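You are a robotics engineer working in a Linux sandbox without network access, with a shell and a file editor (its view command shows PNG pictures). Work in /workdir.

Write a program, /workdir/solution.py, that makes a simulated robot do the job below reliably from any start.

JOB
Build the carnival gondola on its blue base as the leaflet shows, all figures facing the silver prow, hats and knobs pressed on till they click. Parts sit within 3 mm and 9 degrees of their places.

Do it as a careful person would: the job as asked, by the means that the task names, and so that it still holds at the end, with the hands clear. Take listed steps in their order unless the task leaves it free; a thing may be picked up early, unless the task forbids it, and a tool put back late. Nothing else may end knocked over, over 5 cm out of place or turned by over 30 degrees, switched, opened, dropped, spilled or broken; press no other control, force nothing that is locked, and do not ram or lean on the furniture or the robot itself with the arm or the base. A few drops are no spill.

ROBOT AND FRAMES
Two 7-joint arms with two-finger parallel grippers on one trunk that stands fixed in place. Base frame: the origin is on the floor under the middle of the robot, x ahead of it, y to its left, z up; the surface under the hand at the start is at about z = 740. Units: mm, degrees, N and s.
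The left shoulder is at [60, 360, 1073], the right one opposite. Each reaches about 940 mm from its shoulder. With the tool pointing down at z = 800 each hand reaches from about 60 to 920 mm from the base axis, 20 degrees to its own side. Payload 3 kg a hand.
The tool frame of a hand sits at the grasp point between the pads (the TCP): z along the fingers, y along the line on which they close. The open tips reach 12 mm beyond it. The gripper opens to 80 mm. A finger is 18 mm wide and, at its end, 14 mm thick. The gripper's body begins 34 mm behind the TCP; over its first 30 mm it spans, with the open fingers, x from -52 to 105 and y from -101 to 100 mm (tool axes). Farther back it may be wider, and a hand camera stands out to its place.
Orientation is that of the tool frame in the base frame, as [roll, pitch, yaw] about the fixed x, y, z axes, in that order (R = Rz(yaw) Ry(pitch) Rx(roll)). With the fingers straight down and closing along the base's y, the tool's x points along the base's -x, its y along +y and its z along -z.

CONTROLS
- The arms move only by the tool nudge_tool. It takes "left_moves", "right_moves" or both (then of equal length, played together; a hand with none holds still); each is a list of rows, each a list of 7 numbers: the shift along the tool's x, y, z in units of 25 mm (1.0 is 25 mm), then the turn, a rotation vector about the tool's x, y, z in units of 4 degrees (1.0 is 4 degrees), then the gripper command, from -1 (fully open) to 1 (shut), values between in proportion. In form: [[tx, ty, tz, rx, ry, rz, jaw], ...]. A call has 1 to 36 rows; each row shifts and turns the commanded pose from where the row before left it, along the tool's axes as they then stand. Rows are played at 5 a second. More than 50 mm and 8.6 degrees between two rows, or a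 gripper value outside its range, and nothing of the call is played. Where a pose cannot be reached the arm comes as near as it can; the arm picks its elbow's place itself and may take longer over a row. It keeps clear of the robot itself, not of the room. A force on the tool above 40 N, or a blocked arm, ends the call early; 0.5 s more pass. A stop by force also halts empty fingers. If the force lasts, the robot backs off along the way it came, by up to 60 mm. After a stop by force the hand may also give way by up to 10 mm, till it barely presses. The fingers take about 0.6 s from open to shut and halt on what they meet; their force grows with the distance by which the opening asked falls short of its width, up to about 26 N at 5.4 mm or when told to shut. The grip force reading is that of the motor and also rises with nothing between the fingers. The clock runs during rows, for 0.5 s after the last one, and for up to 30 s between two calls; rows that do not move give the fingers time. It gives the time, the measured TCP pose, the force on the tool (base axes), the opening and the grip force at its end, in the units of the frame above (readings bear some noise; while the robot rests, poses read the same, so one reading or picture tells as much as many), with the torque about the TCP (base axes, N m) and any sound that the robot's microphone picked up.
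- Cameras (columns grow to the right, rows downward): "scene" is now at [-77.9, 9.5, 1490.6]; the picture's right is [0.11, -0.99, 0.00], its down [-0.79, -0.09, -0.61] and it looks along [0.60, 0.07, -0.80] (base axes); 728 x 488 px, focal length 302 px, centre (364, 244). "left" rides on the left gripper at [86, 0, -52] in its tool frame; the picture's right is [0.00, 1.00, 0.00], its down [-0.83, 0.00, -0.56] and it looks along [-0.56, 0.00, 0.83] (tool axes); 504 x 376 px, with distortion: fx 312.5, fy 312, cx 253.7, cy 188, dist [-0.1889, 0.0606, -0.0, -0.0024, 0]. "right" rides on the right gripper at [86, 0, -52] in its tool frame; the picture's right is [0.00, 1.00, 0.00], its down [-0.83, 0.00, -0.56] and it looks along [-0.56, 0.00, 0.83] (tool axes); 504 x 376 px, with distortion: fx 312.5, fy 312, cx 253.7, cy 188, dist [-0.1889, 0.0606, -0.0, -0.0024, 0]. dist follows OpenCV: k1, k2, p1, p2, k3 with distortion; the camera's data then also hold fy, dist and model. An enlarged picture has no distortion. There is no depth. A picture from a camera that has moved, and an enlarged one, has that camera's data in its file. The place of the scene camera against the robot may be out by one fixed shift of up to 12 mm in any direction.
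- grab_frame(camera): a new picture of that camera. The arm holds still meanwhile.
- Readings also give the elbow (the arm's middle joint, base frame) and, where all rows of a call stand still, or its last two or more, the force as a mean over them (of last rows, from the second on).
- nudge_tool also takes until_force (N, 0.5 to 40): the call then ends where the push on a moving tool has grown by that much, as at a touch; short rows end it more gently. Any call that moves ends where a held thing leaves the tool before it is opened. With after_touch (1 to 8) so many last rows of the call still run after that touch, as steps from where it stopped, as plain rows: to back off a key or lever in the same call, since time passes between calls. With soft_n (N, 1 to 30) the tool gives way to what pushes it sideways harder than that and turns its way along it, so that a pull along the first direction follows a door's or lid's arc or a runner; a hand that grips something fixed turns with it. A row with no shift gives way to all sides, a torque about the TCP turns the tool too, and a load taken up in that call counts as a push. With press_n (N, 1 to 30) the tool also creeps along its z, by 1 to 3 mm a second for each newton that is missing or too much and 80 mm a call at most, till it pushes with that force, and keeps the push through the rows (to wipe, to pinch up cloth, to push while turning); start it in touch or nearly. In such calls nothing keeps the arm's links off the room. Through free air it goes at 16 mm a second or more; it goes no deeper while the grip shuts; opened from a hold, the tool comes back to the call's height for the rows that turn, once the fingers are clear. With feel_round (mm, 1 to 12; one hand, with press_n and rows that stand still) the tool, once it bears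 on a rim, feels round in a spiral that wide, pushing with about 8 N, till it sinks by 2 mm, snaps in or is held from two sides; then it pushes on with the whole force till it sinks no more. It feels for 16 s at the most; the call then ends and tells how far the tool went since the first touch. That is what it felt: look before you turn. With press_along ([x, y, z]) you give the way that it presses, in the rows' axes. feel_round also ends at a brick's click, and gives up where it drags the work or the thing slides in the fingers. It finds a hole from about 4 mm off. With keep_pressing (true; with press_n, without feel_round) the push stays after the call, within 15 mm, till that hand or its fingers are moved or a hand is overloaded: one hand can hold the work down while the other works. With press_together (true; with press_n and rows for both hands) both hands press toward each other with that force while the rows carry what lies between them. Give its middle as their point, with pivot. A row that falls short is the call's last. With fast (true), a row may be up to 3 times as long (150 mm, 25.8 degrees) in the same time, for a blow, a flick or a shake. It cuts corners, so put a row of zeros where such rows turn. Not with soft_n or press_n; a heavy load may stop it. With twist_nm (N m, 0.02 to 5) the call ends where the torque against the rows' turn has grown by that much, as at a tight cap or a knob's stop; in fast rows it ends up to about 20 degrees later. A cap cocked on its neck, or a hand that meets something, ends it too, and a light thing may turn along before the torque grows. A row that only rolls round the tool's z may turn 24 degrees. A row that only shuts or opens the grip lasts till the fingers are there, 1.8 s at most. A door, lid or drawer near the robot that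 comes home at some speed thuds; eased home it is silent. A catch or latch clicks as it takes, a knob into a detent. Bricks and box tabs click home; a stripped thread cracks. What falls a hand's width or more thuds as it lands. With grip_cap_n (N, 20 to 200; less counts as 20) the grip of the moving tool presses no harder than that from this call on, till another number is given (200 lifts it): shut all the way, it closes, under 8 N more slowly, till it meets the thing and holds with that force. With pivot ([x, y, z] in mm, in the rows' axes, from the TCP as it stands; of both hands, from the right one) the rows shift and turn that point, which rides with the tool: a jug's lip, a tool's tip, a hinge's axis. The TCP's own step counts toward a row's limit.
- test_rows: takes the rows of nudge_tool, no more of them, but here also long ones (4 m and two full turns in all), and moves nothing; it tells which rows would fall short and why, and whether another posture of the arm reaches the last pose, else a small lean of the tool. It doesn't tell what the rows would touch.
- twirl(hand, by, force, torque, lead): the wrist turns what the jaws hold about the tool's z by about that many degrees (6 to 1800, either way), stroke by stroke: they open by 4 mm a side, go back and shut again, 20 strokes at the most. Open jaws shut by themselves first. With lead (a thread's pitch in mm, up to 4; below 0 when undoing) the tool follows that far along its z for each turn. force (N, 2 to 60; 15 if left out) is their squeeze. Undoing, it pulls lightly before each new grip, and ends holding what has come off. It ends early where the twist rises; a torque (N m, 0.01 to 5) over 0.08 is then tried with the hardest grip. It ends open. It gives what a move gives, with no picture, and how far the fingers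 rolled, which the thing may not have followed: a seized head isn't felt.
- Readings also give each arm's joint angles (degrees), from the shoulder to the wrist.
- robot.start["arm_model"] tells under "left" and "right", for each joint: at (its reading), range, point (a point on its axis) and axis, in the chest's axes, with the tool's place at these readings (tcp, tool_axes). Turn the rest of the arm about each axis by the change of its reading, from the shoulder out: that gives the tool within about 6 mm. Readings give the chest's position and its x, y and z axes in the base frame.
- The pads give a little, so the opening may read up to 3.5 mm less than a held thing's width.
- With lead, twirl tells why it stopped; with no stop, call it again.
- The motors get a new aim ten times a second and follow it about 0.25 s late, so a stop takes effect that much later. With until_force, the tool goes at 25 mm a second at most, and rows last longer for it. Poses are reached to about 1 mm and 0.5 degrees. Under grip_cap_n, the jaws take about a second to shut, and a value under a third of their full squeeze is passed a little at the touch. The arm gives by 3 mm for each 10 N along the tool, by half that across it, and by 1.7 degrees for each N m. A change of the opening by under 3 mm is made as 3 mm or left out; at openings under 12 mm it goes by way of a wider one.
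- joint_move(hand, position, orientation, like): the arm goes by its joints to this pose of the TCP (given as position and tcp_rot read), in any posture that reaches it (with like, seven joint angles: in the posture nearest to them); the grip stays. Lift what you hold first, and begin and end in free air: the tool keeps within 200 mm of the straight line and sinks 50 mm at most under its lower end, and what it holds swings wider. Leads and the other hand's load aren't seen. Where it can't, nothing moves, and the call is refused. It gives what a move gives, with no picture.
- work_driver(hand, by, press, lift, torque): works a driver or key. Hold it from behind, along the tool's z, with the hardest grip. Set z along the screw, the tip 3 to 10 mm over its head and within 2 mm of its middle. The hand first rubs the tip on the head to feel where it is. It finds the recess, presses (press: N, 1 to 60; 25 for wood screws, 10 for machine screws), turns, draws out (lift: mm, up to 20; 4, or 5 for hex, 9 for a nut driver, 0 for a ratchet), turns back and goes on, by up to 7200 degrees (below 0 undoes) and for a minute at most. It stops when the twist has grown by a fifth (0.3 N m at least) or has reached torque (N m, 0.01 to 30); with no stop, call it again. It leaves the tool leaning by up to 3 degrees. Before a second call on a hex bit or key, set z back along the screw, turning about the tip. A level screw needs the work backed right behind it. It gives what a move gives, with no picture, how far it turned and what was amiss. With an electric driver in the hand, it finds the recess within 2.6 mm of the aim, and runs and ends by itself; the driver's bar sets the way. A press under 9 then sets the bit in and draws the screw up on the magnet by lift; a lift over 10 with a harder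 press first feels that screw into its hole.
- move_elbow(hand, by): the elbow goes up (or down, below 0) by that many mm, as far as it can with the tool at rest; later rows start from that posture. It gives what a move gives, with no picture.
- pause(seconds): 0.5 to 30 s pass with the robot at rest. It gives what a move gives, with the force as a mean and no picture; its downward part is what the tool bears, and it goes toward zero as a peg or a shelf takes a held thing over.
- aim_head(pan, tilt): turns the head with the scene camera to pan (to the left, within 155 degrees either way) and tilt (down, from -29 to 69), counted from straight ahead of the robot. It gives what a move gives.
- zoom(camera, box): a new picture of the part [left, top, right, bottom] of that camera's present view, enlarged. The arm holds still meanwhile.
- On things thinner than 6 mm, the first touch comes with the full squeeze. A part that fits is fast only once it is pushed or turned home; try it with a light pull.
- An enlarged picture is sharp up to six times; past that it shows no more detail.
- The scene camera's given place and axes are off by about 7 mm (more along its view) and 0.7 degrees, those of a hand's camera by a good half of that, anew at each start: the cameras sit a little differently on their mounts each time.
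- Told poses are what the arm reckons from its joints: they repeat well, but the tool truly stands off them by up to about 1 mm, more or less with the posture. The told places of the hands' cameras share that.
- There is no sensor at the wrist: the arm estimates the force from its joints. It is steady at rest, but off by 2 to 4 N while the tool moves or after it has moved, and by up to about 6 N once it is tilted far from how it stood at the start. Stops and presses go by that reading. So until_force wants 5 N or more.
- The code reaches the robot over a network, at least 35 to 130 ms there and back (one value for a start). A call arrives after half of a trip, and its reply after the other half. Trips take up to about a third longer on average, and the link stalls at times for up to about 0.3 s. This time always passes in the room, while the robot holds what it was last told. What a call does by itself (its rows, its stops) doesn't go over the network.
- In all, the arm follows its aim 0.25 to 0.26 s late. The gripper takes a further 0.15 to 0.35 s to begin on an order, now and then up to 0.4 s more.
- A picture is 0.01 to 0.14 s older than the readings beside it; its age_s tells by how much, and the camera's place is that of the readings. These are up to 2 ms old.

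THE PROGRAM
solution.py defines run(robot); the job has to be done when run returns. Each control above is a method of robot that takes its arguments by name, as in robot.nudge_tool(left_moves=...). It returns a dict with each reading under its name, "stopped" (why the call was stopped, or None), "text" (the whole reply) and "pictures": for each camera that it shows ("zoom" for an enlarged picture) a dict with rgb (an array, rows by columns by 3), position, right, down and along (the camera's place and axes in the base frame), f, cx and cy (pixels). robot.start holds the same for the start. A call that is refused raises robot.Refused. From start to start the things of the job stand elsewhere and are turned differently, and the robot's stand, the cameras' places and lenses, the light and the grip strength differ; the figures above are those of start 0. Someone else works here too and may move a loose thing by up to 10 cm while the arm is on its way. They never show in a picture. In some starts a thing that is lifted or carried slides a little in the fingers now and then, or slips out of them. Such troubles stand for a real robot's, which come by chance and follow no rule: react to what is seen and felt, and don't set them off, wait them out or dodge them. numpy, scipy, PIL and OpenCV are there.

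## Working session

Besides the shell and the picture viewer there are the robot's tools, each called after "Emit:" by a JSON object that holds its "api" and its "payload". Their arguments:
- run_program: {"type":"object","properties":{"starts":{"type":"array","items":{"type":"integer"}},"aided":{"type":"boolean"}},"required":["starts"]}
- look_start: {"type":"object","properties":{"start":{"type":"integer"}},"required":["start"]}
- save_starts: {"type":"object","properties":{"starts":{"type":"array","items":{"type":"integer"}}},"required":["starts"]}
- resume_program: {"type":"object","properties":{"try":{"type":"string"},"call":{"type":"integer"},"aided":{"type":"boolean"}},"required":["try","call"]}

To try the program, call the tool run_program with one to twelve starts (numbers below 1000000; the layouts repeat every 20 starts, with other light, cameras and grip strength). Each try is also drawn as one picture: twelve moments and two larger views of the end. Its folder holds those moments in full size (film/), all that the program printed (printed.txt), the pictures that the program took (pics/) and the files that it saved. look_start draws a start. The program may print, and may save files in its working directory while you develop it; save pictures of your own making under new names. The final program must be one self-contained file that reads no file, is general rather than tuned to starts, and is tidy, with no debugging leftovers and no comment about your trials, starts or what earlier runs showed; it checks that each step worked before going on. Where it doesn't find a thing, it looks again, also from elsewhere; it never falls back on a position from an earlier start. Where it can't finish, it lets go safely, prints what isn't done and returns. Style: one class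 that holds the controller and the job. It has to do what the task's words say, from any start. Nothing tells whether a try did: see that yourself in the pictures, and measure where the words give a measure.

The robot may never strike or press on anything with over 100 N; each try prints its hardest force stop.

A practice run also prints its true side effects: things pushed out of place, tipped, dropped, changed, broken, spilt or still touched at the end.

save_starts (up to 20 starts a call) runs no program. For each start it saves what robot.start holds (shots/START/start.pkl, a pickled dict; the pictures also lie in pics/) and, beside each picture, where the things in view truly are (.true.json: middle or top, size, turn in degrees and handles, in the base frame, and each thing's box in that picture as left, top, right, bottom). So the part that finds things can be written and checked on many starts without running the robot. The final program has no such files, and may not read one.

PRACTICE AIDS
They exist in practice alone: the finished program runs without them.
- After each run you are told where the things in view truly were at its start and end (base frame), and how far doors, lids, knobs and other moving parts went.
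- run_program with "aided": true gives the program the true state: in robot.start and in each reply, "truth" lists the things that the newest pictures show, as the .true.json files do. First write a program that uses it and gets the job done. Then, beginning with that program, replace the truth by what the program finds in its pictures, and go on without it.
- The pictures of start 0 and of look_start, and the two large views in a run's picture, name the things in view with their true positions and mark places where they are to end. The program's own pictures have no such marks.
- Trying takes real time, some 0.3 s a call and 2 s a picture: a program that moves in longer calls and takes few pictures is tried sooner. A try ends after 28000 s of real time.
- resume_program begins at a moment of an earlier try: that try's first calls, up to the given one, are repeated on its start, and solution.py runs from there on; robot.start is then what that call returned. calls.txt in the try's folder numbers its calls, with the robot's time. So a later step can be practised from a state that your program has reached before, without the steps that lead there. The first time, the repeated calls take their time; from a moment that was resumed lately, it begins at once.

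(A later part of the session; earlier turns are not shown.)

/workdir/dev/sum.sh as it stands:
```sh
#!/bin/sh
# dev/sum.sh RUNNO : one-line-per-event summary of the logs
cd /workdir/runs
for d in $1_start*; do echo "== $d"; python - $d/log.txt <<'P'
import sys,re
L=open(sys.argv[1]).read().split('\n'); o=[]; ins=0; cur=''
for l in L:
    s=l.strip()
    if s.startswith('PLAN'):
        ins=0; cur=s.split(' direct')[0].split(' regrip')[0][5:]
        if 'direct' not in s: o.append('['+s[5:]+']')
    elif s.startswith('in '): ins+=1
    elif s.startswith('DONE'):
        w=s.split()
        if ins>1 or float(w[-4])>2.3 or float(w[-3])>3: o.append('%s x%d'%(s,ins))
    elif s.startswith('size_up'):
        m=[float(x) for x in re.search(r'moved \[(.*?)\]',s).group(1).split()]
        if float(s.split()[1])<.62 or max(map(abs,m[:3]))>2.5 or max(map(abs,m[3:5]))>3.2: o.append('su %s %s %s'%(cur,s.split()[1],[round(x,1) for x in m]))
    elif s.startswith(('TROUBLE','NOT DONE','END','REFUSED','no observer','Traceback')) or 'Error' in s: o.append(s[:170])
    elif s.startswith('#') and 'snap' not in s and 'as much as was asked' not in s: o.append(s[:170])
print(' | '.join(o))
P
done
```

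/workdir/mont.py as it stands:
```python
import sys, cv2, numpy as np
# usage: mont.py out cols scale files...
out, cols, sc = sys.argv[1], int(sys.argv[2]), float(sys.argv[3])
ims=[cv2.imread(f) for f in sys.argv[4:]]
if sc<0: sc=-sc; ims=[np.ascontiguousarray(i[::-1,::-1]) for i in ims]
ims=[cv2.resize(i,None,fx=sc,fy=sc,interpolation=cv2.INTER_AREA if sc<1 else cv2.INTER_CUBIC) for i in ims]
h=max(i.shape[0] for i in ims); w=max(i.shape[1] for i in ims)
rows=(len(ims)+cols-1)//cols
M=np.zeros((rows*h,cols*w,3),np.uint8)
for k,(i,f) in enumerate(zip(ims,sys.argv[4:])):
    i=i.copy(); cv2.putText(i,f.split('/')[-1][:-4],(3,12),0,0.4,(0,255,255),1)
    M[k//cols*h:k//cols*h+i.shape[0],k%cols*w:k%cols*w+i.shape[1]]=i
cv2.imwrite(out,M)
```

Emit:
{"api": "run_program", "payload": {"starts": [20,21,23,25,27,29,32,39], "aided": true}}

```text
start 20: the program ran to its end; ended at 1010 s after 647 calls; force stops 0; side effects: go oar is still touched; picture: runs/015_start20/film.png
truly, at the start (base frame, mm): gondola hull middle [389.0, 73.0, 773.0], turned -81.0 degrees; red seat middle [553.0, 463.0, 766.0], turned 57.0 degrees; pink lady figure middle [377.0, 273.0, 776.0], turned -52.0 degrees; purple gentleman figure middle [634.0, 384.0, 765.0], turned 30.0 degrees; striped gondolier figure middle [490.0, 332.0, 776.0], turned 160.0 degrees; silver prow comb middle [583.0, -219.0, 793.0], turned -90.0 degrees; gold stern curl middle [523.0, -210.0, 783.0], turned -90.0 degrees; wooden oar middle [463.0, -229.0, 797.0], turned -90.0 degrees; little lantern middle [664.0, -273.0, 764.0], turned 150.0 degrees; red striped pole middle [533.0, -315.0, 810.0], turned -90.0 degrees; blue striped pole middle [468.0, -315.0, 810.0], turned -90.0 degrees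; straw hat middle [626.0, 304.0, 752.0], turned 29.0 degrees; black hat middle [533.0, 379.0, 757.0], turned -90.0 degrees; gold knob middle [658.0, -308.0, 747.0], turned 66.0 degrees; gondola leaflet middle [831.0, -6.0, 873.0], turned -92.0 degrees; canal base middle [533.0, 30.0, 763.0], turned -90.0 degrees
truly, at the end (base frame, mm): gondola hull middle [525.0, 31.0, 789.0], turned -90.0 degrees; red seat middle [525.0, 67.0, 796.0], turned -90.0 degrees; pink lady figure middle [525.0, 64.0, 812.0], turned -90.0 degrees; purple gentleman figure middle [525.0, 2.0, 800.0], turned -90.0 degrees; striped gondolier figure middle [525.0, 110.0, 823.0], turned -90.0 degrees; silver prow comb middle [525.0, -98.0, 827.0], turned -90.0 degrees; gold stern curl middle [525.0, 149.0, 817.0], turned -90.0 degrees; wooden oar middle [486.0, 146.0, 823.0], turned -90.0 degrees; little lantern middle [525.0, -54.0, 807.0], turned -90.0 degrees; blue striped pole middle [468.0, -315.0, 810.0], turned -90.0 degrees; straw hat middle [525.0, 110.0, 847.0], turned -52.0 degrees; black hat middle [525.0, -1.0, 825.0], turned -89.0 degrees; canal base middle [533.0, 31.0, 763.0], turned -90.0 degrees; gondola work board middle [458.0, 30.0, 754.0], turned -90.0 degrees; gondola leaflet middle [831.0, -6.0, 873.0], turned -92.0 degrees

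start 21: the program ran to its end; ended at 1203 s after 796 calls; force stops 0; side effects: none; picture: runs/015_start21/film.png
truly, at the start (base frame, mm): gondola hull middle [446.0, -120.0, 773.0], turned -90.0 degrees; red seat middle [587.0, 309.0, 767.0], turned 125.0 degrees; pink lady figure middle [679.0, 96.0, 765.0], turned 124.0 degrees; purple gentleman figure middle [404.0, 81.0, 776.0], turned 56.0 degrees; striped gondolier figure middle [462.0, 245.0, 776.0], turned -105.0 degrees; silver prow comb middle [633.0, -369.0, 793.0], turned -90.0 degrees; gold stern curl middle [573.0, -360.0, 783.0], turned -90.0 degrees; wooden oar middle [513.0, -379.0, 797.0], turned -90.0 degrees; little lantern middle [485.0, -339.0, 775.0], turned 131.0 degrees; red striped pole middle [583.0, -465.0, 810.0], turned -90.0 degrees; blue striped pole middle [518.0, -465.0, 810.0], turned -90.0 degrees; straw hat middle [404.0, 140.0, 756.0], turned -14.0 degrees; black hat middle [583.0, 229.0, 757.0], turned -90.0 degrees; gold knob middle [596.0, -369.0, 758.0], turned 5.0 degrees; gold knob middle [606.0, -404.0, 758.0], turned -26.0 degrees; canal base middle [583.0, -120.0, 763.0], turned -90.0 degrees
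truly, at the end (base frame, mm): gondola hull middle [575.0, -121.0, 789.0], turned -90.0 degrees; red seat middle [575.0, -84.0, 796.0], turned -90.0 degrees; pink lady figure middle [575.0, -87.0, 812.0], turned -90.0 degrees; purple gentleman figure middle [575.0, -149.0, 800.0], turned -91.0 degrees; striped gondolier figure middle [575.0, -40.0, 823.0], turned -90.0 degrees; silver prow comb middle [575.0, -249.0, 827.0], turned -90.0 degrees; gold stern curl middle [575.0, -2.0, 817.0], turned -90.0 degrees; wooden oar middle [537.0, -7.0, 796.0], turned -90.0 degrees; little lantern middle [574.0, -206.0, 807.0], turned 90.0 degrees; red striped pole middle [630.0, -85.0, 809.0], turned -48.0 degrees; blue striped pole middle [630.0, -160.0, 809.0], turned -47.0 degrees; straw hat middle [575.0, -40.0, 847.0], turned -45.0 degrees; black hat middle [575.0, -152.0, 825.0], turned -91.0 degrees; gold knob middle [630.0, -160.0, 868.0], turned 85.0 degrees

start 23: the program ran to its end; ended at 1138 s after 826 calls; force stops 0; side effects: none; picture: runs/015_start23/film.png
truly, at the start (base frame, mm): gondola hull middle [396.0, 30.0, 773.0], turned -90.0 degrees; red seat middle [653.0, 357.0, 755.0], turned 134.0 degrees; pink lady figure middle [608.0, 283.0, 776.0], turned 97.0 degrees; purple gentleman figure middle [452.0, 313.0, 776.0], turned -73.0 degrees; striped gondolier figure middle [532.0, 461.0, 765.0], turned 27.0 degrees; silver prow comb middle [583.0, -220.0, 793.0], turned -90.0 degrees; gold stern curl middle [523.0, -211.0, 783.0], turned -90.0 degrees; wooden oar middle [463.0, -230.0, 797.0], turned -90.0 degrees; little lantern middle [560.0, -247.0, 775.0], turned -72.0 degrees; red striped pole middle [533.0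, -315.0, 810.0], turned -90.0 degrees; blue striped pole middle [468.0, -315.0, 810.0], turned -90.0 degrees; straw hat middle [324.0, 204.0, 756.0], turned -28.0 degrees; black hat middle [533.0, 379.0, 757.0], turned -90.0 degrees; gold knob middle [494.0, -239.0, 758.0], turned -106.0 degrees; gold knob middle [508.0, -309.0, 758.0], turned -34.0 degrees; canal base middle [533.0, 30.0, 763.0], turned -90.0 degrees
truly, at the end (base frame, mm): gondola hull middle [525.0, 30.0, 789.0], turned -90.0 degrees; red seat middle [525.0, 67.0, 796.0], turned -90.0 degrees; pink lady figure middle [525.0, 64.0, 812.0], turned -90.0 degrees; purple gentleman figure middle [524.0, 2.0, 800.0], turned -91.0 degrees; striped gondolier figure middle [526.0, 111.0, 823.0], turned -90.0 degrees; silver prow comb middle [524.0, -98.0, 827.0], turned -90.0 degrees; gold stern curl middle [526.0, 149.0, 817.0], turned -90.0 degrees; wooden oar middle [487.0, 143.0, 796.0], turned -90.0 degrees; little lantern middle [525.0, -55.0, 807.0], turned 0.0 degrees; red striped pole middle [580.0, 65.0, 809.0], turned -52.0 degrees; blue striped pole middle [580.0, -10.0, 809.0], turned -68.0 degrees; straw hat middle [526.0, 111.0, 847.0], turned -57.0 degrees; black hat middle [533.0, 42.0, 780.0], turned 47.0 degrees; gold knob middle [580.0, -10.0, 868.0], turned -84.0 degrees; folded teal t-shirt middle [613.0, -505.0, 771.0], turned -89.0 degrees; red tape gun middle [487.0, -736.0, 769.0], turned 10.0 degrees

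start 25: the program ran to its end; ended at 1017 s after 701 calls; force stops 0; side effects: none; picture: runs/015_start25/film.png
truly, at the start (base frame, mm): gondola hull middle [396.0, 30.0, 773.0], turned -90.0 degrees; red seat middle [421.0, 310.0, 772.0], turned 38.0 degrees; pink lady figure middle [464.0, 439.0, 776.0], turned 169.0 degrees; purple gentleman figure middle [383.0, 253.0, 776.0], turned -87.0 degrees; striped gondolier figure middle [652.0, 387.0, 749.0], turned -90.0 degrees; silver prow comb middle [583.0, -219.0, 793.0], turned -90.0 degrees; gold stern curl middle [523.0, -210.0, 783.0], turned -90.0 degrees; wooden oar middle [463.0, -229.0, 797.0], turned -90.0 degrees; little lantern middle [551.0, -246.0, 775.0], turned 88.0 degrees; red striped pole middle [533.0, -315.0, 810.0], turned -90.0 degrees; blue striped pole middle [468.0, -315.0, 810.0], turned -90.0 degrees; straw hat middle [684.0, 266.0, 745.0], turned 42.0 degrees; black hat middle [533.0, 379.0, 757.0], turned -90.0 degrees; gold knob middle [428.0, -189.0, 758.0], turned 66.0 degrees; gondola leaflet middle [792.0, -27.0, 873.0], turned -107.0 degrees; canal base middle [533.0, 30.0, 763.0], turned -90.0 degrees
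truly, at the end (base frame, mm): gondola hull middle [525.0, 30.0, 789.0], turned -90.0 degrees; red seat middle [526.0, 66.0, 796.0], turned -90.0 degrees; pink lady figure middle [526.0, 63.0, 812.0], turned -90.0 degrees; purple gentleman figure middle [526.0, 1.0, 800.0], turned -90.0 degrees; striped gondolier figure middle [526.0, 109.0, 823.0], turned -89.0 degrees; silver prow comb middle [526.0, -99.0, 827.0], turned -90.0 degrees; gold stern curl middle [526.0, 148.0, 817.0], turned -90.0 degrees; wooden oar middle [487.0, 143.0, 796.0], turned -90.0 degrees; little lantern middle [526.0, -55.0, 807.0], turned 90.0 degrees; red striped pole middle [580.0, 65.0, 809.0], turned -38.0 degrees; blue striped pole middle [580.0, -9.0, 809.0], turned -75.0 degrees; straw hat middle [526.0, 109.0, 847.0], turned 29.0 degrees; black hat middle [526.0, -2.0, 825.0], turned -90.0 degrees; gold knob middle [580.0, -10.0, 868.0], turned -96.0 degrees; gold knob middle [580.0, 65.0, 868.0], turned 58.0 degrees; folded teal t-shirt middle [613.0, -504.0, 771.0], turned -89.0 degrees

start 27: the program ran to its end; ended at 1171 s after 814 calls; force stops 0; side effects: none; picture: runs/015_start27/film.png
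truly, at the start (base frame, mm): gondola hull middle [396.0, -20.0, 773.0], turned -90.0 degrees; red seat middle [338.0, 163.0, 772.0], turned -88.0 degrees; pink lady figure middle [408.0, 336.0, 776.0], turned -9.0 degrees; purple gentleman figure middle [509.0, 226.0, 776.0], turned -122.0 degrees; striped gondolier figure middle [534.0, 294.0, 776.0], turned -179.0 degrees; silver prow comb middle [583.0, -270.0, 793.0], turned -90.0 degrees; gold stern curl middle [523.0, -261.0, 783.0], turned -90.0 degrees; wooden oar middle [463.0, -280.0, 797.0], turned -90.0 degrees; little lantern middle [655.0, -231.0, 764.0], turned -178.0 degrees; red striped pole middle [533.0, -365.0, 810.0], turned -90.0 degrees; blue striped pole middle [468.0, -365.0, 810.0], turned -90.0 degrees; straw hat middle [407.0, 259.0, 756.0], turned 175.0 degrees; black hat middle [533.0, 329.0, 757.0], turned -90.0 degrees; gold knob middle [546.0, -277.0, 758.0], turned 121.0 degrees; canal base middle [533.0, -20.0, 763.0], turned -90.0 degrees; gondola work board middle [458.0, -20.0, 754.0], turned -90.0 degrees
truly, at the end (base frame, mm): gondola hull middle [525.0, -21.0, 789.0], turned -90.0 degrees; red seat middle [526.0, 16.0, 796.0], turned -90.0 degrees; pink lady figure middle [526.0, 13.0, 812.0], turned -90.0 degrees; purple gentleman figure middle [525.0, -49.0, 800.0], turned -91.0 degrees; striped gondolier figure middle [526.0, 59.0, 823.0], turned -90.0 degrees; silver prow comb middle [524.0, -149.0, 827.0], turned -90.0 degrees; gold stern curl middle [526.0, 97.0, 817.0], turned -90.0 degrees; wooden oar middle [487.0, 92.0, 796.0], turned -90.0 degrees; little lantern middle [525.0, -106.0, 807.0], turned -180.0 degrees; red striped pole middle [580.0,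 14.0, 809.0], turned -62.0 degrees; blue striped pole middle [580.0, -61.0, 809.0], turned -31.0 degrees; straw hat middle [526.0, 59.0, 847.0], turned 162.0 degrees; black hat middle [525.0, -53.0, 825.0], turned -91.0 degrees; gold knob middle [580.0, -61.0, 868.0], turned -50.0 degrees; folded teal t-shirt middle [613.0, -555.0, 771.0], turned -89.0 degrees; folded teal t-shirt middle [623.0, -551.0, 750.0], turned -91.0 degrees

start 29: the program ran to its end; ended at 2337 s after 1663 calls; force stops 0; side effects: none; picture: runs/015_start29/film.png
truly, at the start (base frame, mm): gondola hull middle [446.0, -20.0, 773.0], turned -90.0 degrees; red seat middle [531.0, 263.0, 772.0], turned -99.0 degrees; pink lady figure middle [706.0, 248.0, 749.0], turned 93.0 degrees; purple gentleman figure middle [442.0, 273.0, 776.0], turned 2.0 degrees; striped gondolier figure middle [417.0, 213.0, 776.0], turned -118.0 degrees; silver prow comb middle [633.0, -269.0, 793.0], turned -90.0 degrees; gold stern curl middle [573.0, -260.0, 783.0], turned -90.0 degrees; wooden oar middle [513.0, -279.0, 797.0], turned -90.0 degrees; little lantern middle [676.0, -351.0, 764.0], turned -142.0 degrees; red striped pole middle [583.0, -365.0, 810.0], turned -90.0 degrees; blue striped pole middle [518.0, -365.0, 810.0], turned -90.0 degrees; straw hat middle [612.0, 229.0, 756.0], turned 153.0 degrees; black hat middle [583.0, 329.0, 757.0], turned -90.0 degrees; gold knob middle [606.0, -239.0, 758.0], turned -78.0 degrees; gold knob middle [443.0, -285.0, 760.0], turned -90.0 degrees; gondola work board middle [508.0, -20.0, 754.0], turned -90.0 degrees
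truly, at the end (base frame, mm): gondola hull middle [575.0, -21.0, 789.0], turned -90.0 degrees; red seat middle [575.0, 16.0, 796.0], turned -90.0 degrees; pink lady figure middle [575.0, 12.0, 812.0], turned -89.0 degrees; purple gentleman figure middle [442.0, 273.0, 776.0], turned 2.0 degrees; striped gondolier figure middle [575.0, -49.0, 800.0], turned -91.0 degrees; silver prow comb middle [575.0, -149.0, 827.0], turned -90.0 degrees; gold stern curl middle [575.0, 98.0, 817.0], turned -90.0 degrees; wooden oar middle [537.0, 92.0, 796.0], turned -90.0 degrees; little lantern middle [575.0, -106.0, 807.0], turned -91.0 degrees; red striped pole middle [630.0, 15.0, 809.0], turned -52.0 degrees; blue striped pole middle [630.0, -60.0, 809.0], turned -60.0 degrees; straw hat middle [612.0, 229.0, 756.0], turned 153.0 degrees; black hat middle [575.0, -52.0, 825.0], turned -92.0 degrees; gold knob middle [630.0, -60.0, 868.0], turned -78.0 degrees; folded teal t-shirt middle [663.0, -554.0, 771.0], turned -89.0 degrees

start 32: the program ran to its end; ended at 706 s after 513 calls; force stops 0; side effects: go oar is still touched; picture: runs/015_start32/film.png
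truly, at the start (base frame, mm): gondola hull middle [383.0, -158.0, 773.0], turned 89.0 degrees; red seat middle [528.0, 265.0, 772.0], turned -8.0 degrees; pink lady figure middle [346.0, 136.0, 776.0], turned 94.0 degrees; purple gentleman figure middle [655.0, 358.0, 749.0], turned -93.0 degrees; striped gondolier figure middle [436.0, 262.0, 776.0], turned -42.0 degrees; silver prow comb middle [583.0, -269.0, 793.0], turned -90.0 degrees; gold stern curl middle [523.0, -260.0, 783.0], turned -90.0 degrees; wooden oar middle [463.0, -279.0, 797.0], turned -90.0 degrees; little lantern middle [655.0, -298.0, 764.0], turned 166.0 degrees; red striped pole middle [533.0, -365.0, 810.0], turned -90.0 degrees; blue striped pole middle [468.0, -365.0, 810.0], turned -90.0 degrees; straw hat middle [684.0, 297.0, 745.0], turned 162.0 degrees; black hat middle [533.0, 329.0, 757.0], turned -90.0 degrees; gold knob middle [536.0, -333.0, 758.0], turned 176.0 degrees; canal base middle [533.0, -20.0, 763.0], turned -90.0 degrees; gondola work board middle [458.0, -20.0, 754.0], turned -90.0 degrees
truly, at the end (base frame, mm): gondola hull middle [525.0, -20.0, 789.0], turned -90.0 degrees; red seat middle [525.0, 17.0, 796.0], turned -90.0 degrees; pink lady figure middle [525.0, 14.0, 812.0], turned -90.0 degrees; purple gentleman figure middle [525.0, -48.0, 800.0], turned -90.0 degrees; striped gondolier figure middle [525.0, 60.0, 823.0], turned -89.0 degrees; silver prow comb middle [525.0, -148.0, 827.0], turned -90.0 degrees; gold stern curl middle [525.0, 99.0, 817.0], turned -90.0 degrees; wooden oar middle [487.0, 96.0, 823.0], turned -89.0 degrees; little lantern middle [525.0, -105.0, 807.0], turned -180.0 degrees; blue striped pole middle [468.0, -365.0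, 810.0], turned -90.0 degrees; straw hat middle [525.0, 60.0, 847.0], turned 149.0 degrees; black hat middle [525.0, -52.0, 825.0], turned -90.0 degrees; canal base middle [533.0, -20.0, 763.0], turned -90.0 degrees; gondola work board middle [458.0, -20.0, 754.0], turned -90.0 degrees; gondola leaflet middle [785.0, 1.0, 873.0], turned -76.0 degrees

start 39: the program ran to its end; ended at 843 s after 594 calls; force stops 0; side effects: go knob red is still touched; picture: runs/015_start39/film.png
truly, at the start (base frame, mm): gondola hull middle [376.0, -128.0, 773.0], turned 104.0 degrees; red seat middle [362.0, 174.0, 772.0], turned -70.0 degrees; pink lady figure middle [581.0, 320.0, 776.0], turned 104.0 degrees; purple gentleman figure middle [376.0, 234.0, 776.0], turned 61.0 degrees; striped gondolier figure middle [635.0, 199.0, 765.0], turned -33.0 degrees; silver prow comb middle [583.0, -269.0, 793.0], turned -90.0 degrees; gold stern curl middle [523.0, -260.0, 783.0], turned -90.0 degrees; wooden oar middle [463.0, -279.0, 797.0], turned -90.0 degrees; little lantern middle [512.0, -338.0, 775.0], turned -79.0 degrees; red striped pole middle [533.0, -365.0, 810.0], turned -90.0 degrees; blue striped pole middle [468.0, -365.0, 810.0], turned -90.0 degrees; straw hat middle [430.0, 305.0, 756.0], turned 83.0 degrees; black hat middle [533.0, 329.0, 757.0], turned -90.0 degrees; gold knob middle [379.0, -367.0, 758.0], turned -156.0 degrees; gold knob middle [496.0, -310.0, 758.0], turned -95.0 degrees; folded teal t-shirt middle [613.0, -554.0, 771.0], turned -89.0 degrees
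truly, at the end (base frame, mm): pink lady figure middle [526.0, 14.0, 812.0], turned -89.0 degrees; striped gondolier figure middle [526.0, 60.0, 823.0], turned -91.0 degrees; black hat middle [525.0, -51.0, 825.0], turned -91.0 degrees; gold knob middle [380.0, -368.0, 897.0], turned -75.0 degrees; folded teal t-shirt middle [613.0, -554.0, 771.0], turned -89.0 degrees; folded teal t-shirt middle [623.0, -550.0, 750.0], turned -91.0 degrees; gondola work board middle [458.0, -20.0, 754.0], turned -90.0 degrees; canal base middle [533.0, -20.0, 763.0], turned -90.0 degrees; red tape gun middle [487.0, -786.0, 769.0], turned 10.0 degrees
```

```bash
cd /workdir; dev/sum.sh 015
```

```text
== 015_start20
DONE curl 1.02 3.5 t 324.9 x1 | # 451 joint_move ['heard: thud', 'stopped (left hand): the held thing left the tool; the commanded pose is now the measured one'] | TROUBLE the black hat slipped out of the fingers | su oar 0.64 [17.8, -0.3, -7.7, -0.4, -9.8, -0.5] | NOT DONE oar 10.57 9.8 t 802.5 | no observer no place to look from | su oar 1.04 [2.5, -0.5, 4.6, 0.1, 1.4, -0.1] | NOT DONE oar 6.34 1.4 t 898.3 | no observer no place to look from | TROUBLE the oar does not go in | TROUBLE no clear way | TROUBLE no clear way | TROUBLE no clear way | TROUBLE no clear way | TROUBLE no clear way | TROUBLE no clear way | TROUBLE no clear way | TROUBLE no clear way | TROUBLE no clear way | TROUBLE no clear way | TROUBLE no clear way | TROUBLE no clear way | TROUBLE no clear way | TROUBLE no clear way | TROUBLE no clear way | Traceback (most recent call last): | raise RuntimeError("no clear way") | RuntimeError: no clear way | END not done: ['oar', 'red pole', 'blue pole', 'first knob', 'second knob'] t 1009.8 cpu 198
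== 015_start21
no observer no place to look from | su curl 0.92 [2.7, 0.2, 1.6, 0.1, -2.7, 0.1] | DONE curl 5.52 2.8 t 475.2 x1 | [first knob regrip right 2.81 22 38 tilts [0, 0] call 666] | [second knob regrip right 1.07 32 39 tilts [0, 0] call 727] | END not done: [] t 1202.6 cpu 269
== 015_start23
[seat regrip left 1.24 74 74 tilts [0, 0] call 212] | [seat regrip left 4.5 53 53 tilts [30, 60] call 241] | # 475 nudge_tool ['stopped in row 5 (left hand): the held thing left the tool; the commanded pose is now the measured one'] | TROUBLE the black hat slipped out of the fingers | TROUBLE there is no way to grip the black hat | TROUBLE there is no way to grip the black hat | TROUBLE there is no way to grip the black hat | TROUBLE there is no way to grip the black hat | TROUBLE there is no way to grip the black hat | no observer no place to look from | su oar 1.11 [1.9, 0.2, 2.9, 0.1, 1.6, 0.2] | DONE oar 3.79 1.6 t 898.6 x2 | [second knob regrip right 1.76 30 37 tilts [0, 0] call 761] | END not done: ['black hat'] t 1138.3 cpu 164
== 015_start25
[gondolier regrip left 3.9 37 37 tilts [26, 67] call 285] | [second knob regrip right 0.6 38 38 tilts [0, 0] call 614] | # 649 nudge_tool ['heard: thud', 'stopped in row 8 (right hand): the held thing left the tool; the commanded pose is now the measured one'] | TROUBLE the second knob slipped out of the fingers | END not done: [] t 1016.7 cpu 124
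== 015_start27
# 174 joint_move ['stopped (left hand): the held thing left the tool; the commanded pose is now the measured one'] | TROUBLE the curl slipped out of the fingers | [curl regrip left 1.88 31 25 tilts [0, 0] call 190] | su comb 0.89 [-7.6, 0.7, -6.4, 0.3, 13.2, -0.7] | su comb 0.61 [5.5, 0.2, -1.9, 0.1, -5.7, 0.2] | su comb 0.57 [-1.3, 0.3, -1.0, 0.2, 0.3, 0.2] | DONE comb 0.66 1.6 t 438.8 x4 | # 630 nudge_tool ['stopped in row 6 (right hand): the held thing left the tool; the commanded pose is now the measured one'] | TROUBLE the blue pole slipped out of the fingers | [first knob regrip right 1.39 37 37 tilts [0, 0] call 680] | [second knob regrip left 0.41 38 38 tilts [0, 0] call 737] | TROUBLE the fingers met something beside the second knob | [second knob regrip left 0.44 38 38 tilts [0, 0] call 754] | END not done: [] t 1171.2 cpu 126
== 015_start29
su curl 0.99 [1.7, 0.1, -3.4, 0.1, -1.1, 0.0] | su curl 1.01 [-0.1, -0.0, -0.1, -0.0, -4.4, 0.2] | DONE lantern 2.42 0.5 t 581.5 x1 | TROUBLE the gondolier is not to be seen | TROUBLE the gondolier is not to be seen | TROUBLE the gondolier is not to be seen | TROUBLE the gondolier is not to be seen | TROUBLE the gondolier is not to be seen | TROUBLE the gondolier is not to be seen | [lady regrip left 3.85 37 37 tilts [26, 68] call 1269] | su gentleman 0.45 [-0.1, 0.2, 0.1, 0.6, 0.6, 1.1] | su gentleman 0.46 [0.2, 0.0, 0.1, 0.1, -0.2, -0.3] | su gentleman 0.44 [0.1, 0.0, -0.3, 0.4, -0.5, -0.7] | TROUBLE the black hat is not where it was | su oar 0.54 [-0.1, -0.2, -0.9, -0.2, 2.3, -0.3] | DONE oar 2.13 2.3 t 2064.6 x2 | su blue pole 0.83 [-2.8, -1.3, -1.6, -0.4, 1.0, -1.2] | DONE blue pole 0.9 0.1 t 2178.5 x3 | [second knob regrip right 1.65 27 39 tilts [0, 0] call 1600] | END not done: ['gondolier', 'straw hat']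 t 2336.8 cpu 1020
== 015_start32
su curl 1.02 [-1.9, -0.2, -2.2, 0.1, 5.9, 0.3] | [gentleman regrip left 3.89 37 37 tilts [26, 68] call 343] | no observer no place to look from | TROUBLE the oar does not go in | TROUBLE no clear way | TROUBLE no clear way | TROUBLE no clear way | TROUBLE no clear way | TROUBLE no clear way | TROUBLE no clear way | TROUBLE no clear way | TROUBLE no clear way | TROUBLE no clear way | TROUBLE no clear way | TROUBLE no clear way | TROUBLE no clear way | TROUBLE no clear way | TROUBLE no clear way | TROUBLE no clear way | TROUBLE no clear way | TROUBLE no clear way | Traceback (most recent call last): | raise RuntimeError("no clear way") | RuntimeError: no clear way | END not done: ['oar', 'red pole', 'blue pole', 'first knob', 'second knob'] t 705.8 cpu 93
== 015_start39
no observer no place to look from | REFUSED 594 joint_move it found no way there; nothing moved | TROUBLE it found no way there; nothing moved | TROUBLE no clear way | TROUBLE no clear way | TROUBLE no clear way | TROUBLE no clear way | TROUBLE no clear way | Traceback (most recent call last): | raise RuntimeError("no clear way") | RuntimeError: no clear way | END not done: ['second knob'] t 843.1 cpu 91
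```

```bash
cd /workdir
head -42 runs/015_start29/log.txt | grep -v "calib\|pole\|oar\|comb\|curl" | cut -c1-130; grep "inspect go" runs/015_start29/log.txt | head -5; python mont.py /tmp/m.png 3 0.62 $(ls runs/015_start29/show/*gentle* | head -2) $(ls runs/015_start29/show/*lady* | sed -n '2p;3p') $(ls runs/015_start29/show/*blue* | sed -n '2p;3p;4p;5p') $(ls runs/015_start29/show/*oar* | sed -n '3p')
```

```text
base [583.53 -20.23 766.34] [np.float64(0.8033008585396009), np.float64(0.7695747347379716)]
scene 0.5688544538652094
   spot hull [1.09]
   spot seat [0.77]
   spot lady [0.71]
   spot gondolier [0.37 0.38 0.2  0.11 0.34 0.23 0.23 0.12 0.17]
   spot gentleman [0.42 0.13 0.13 0.14 0.24 0.26 0.14]
   spot lantern [0.13 0.47 0.76]
   spot black hat [0.79]
   spot straw hat [0.74]
   spot first knob [0.73]
   spot second knob [0.66 0.64 0.31 0.18 0.62 0.02 0.03 0.04 0.   0.  ]
   inspect hull 2 0.95 [444.91 -20.24 751.16  -1.76   1.42 -90.12]
   inspect seat 2 0.95 [531.21 262.34 750.42   0.23  -0.16 -99.06]
   inspect lady 2 0.98 [680.82 245.68 750.4   81.16  66.97  81.02]
   inspect gondolier 2 0.38 [442.17 272.49 750.37  -0.21  -0.07   1.99]
   inspect gondolier 3 0.4 [442.19 272.62 750.36  -0.15  -0.08   2.08]
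   inspect gentleman 2 0.67 [ 417.32  212.75  750.37    0.2    -0.08 -117.8 ]
   inspect gentleman 3 0.61 [ 417.22  212.59  750.36    0.16   -0.09 -117.61]
   inspect lantern 2 0.93 [ 676.96 -350.39  739.54   -0.09   -0.03   38.52]
   inspect black hat 2 1.08 [583.14 332.15 754.37  -0.03   0.05  30.  ]
   inspect straw hat 2 1.02 [612.24 228.98 750.38  -0.2   -0.05  -1.51]
   inspect first knob 2 1.01 [ 606.05 -230.85  757.14   81.98  -28.32   32.11]
   inspect second knob 2 1.12 [ 443.59 -284.85  750.37    0.23   -0.13   12.2 ]
   spot gondolier [0.34 0.04 0.08 0.06 0.05]
   spot gondolier [0.29 0.19 0.21 0.09 0.21 0.16 0.13 0.13 0.16 0.39]
   spot gondolier [0.11 0.23 0.22 0.1  0.24 0.   0.08 0.   0.1 ]
   spot gondolier [0.24 0.2  0.03 0.03 0.12 0.08 0.09 0.07 0.13 0.11]
   spot gondolier [0.15 0.13 0.34 0.27 0.02 0.15 0.13 0.13 0.08 0.16]
   inspect gondolier 2 0.38 [442.17 272.49 750.37  -0.21  -0.07   1.99]
   inspect gondolier 3 0.4 [442.19 272.62 750.36  -0.15  -0.08   2.08]
   inspect gondolier 2 0.34 [442.35 273.   750.36   0.    -0.14   1.84]
   inspect gondolier 3 0.34 [442.29 273.18 750.35  -0.03  -0.06   1.83]
   inspect gondolier 2 0.35 [442.26 273.13 750.35   0.    -0.1    1.68]
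```

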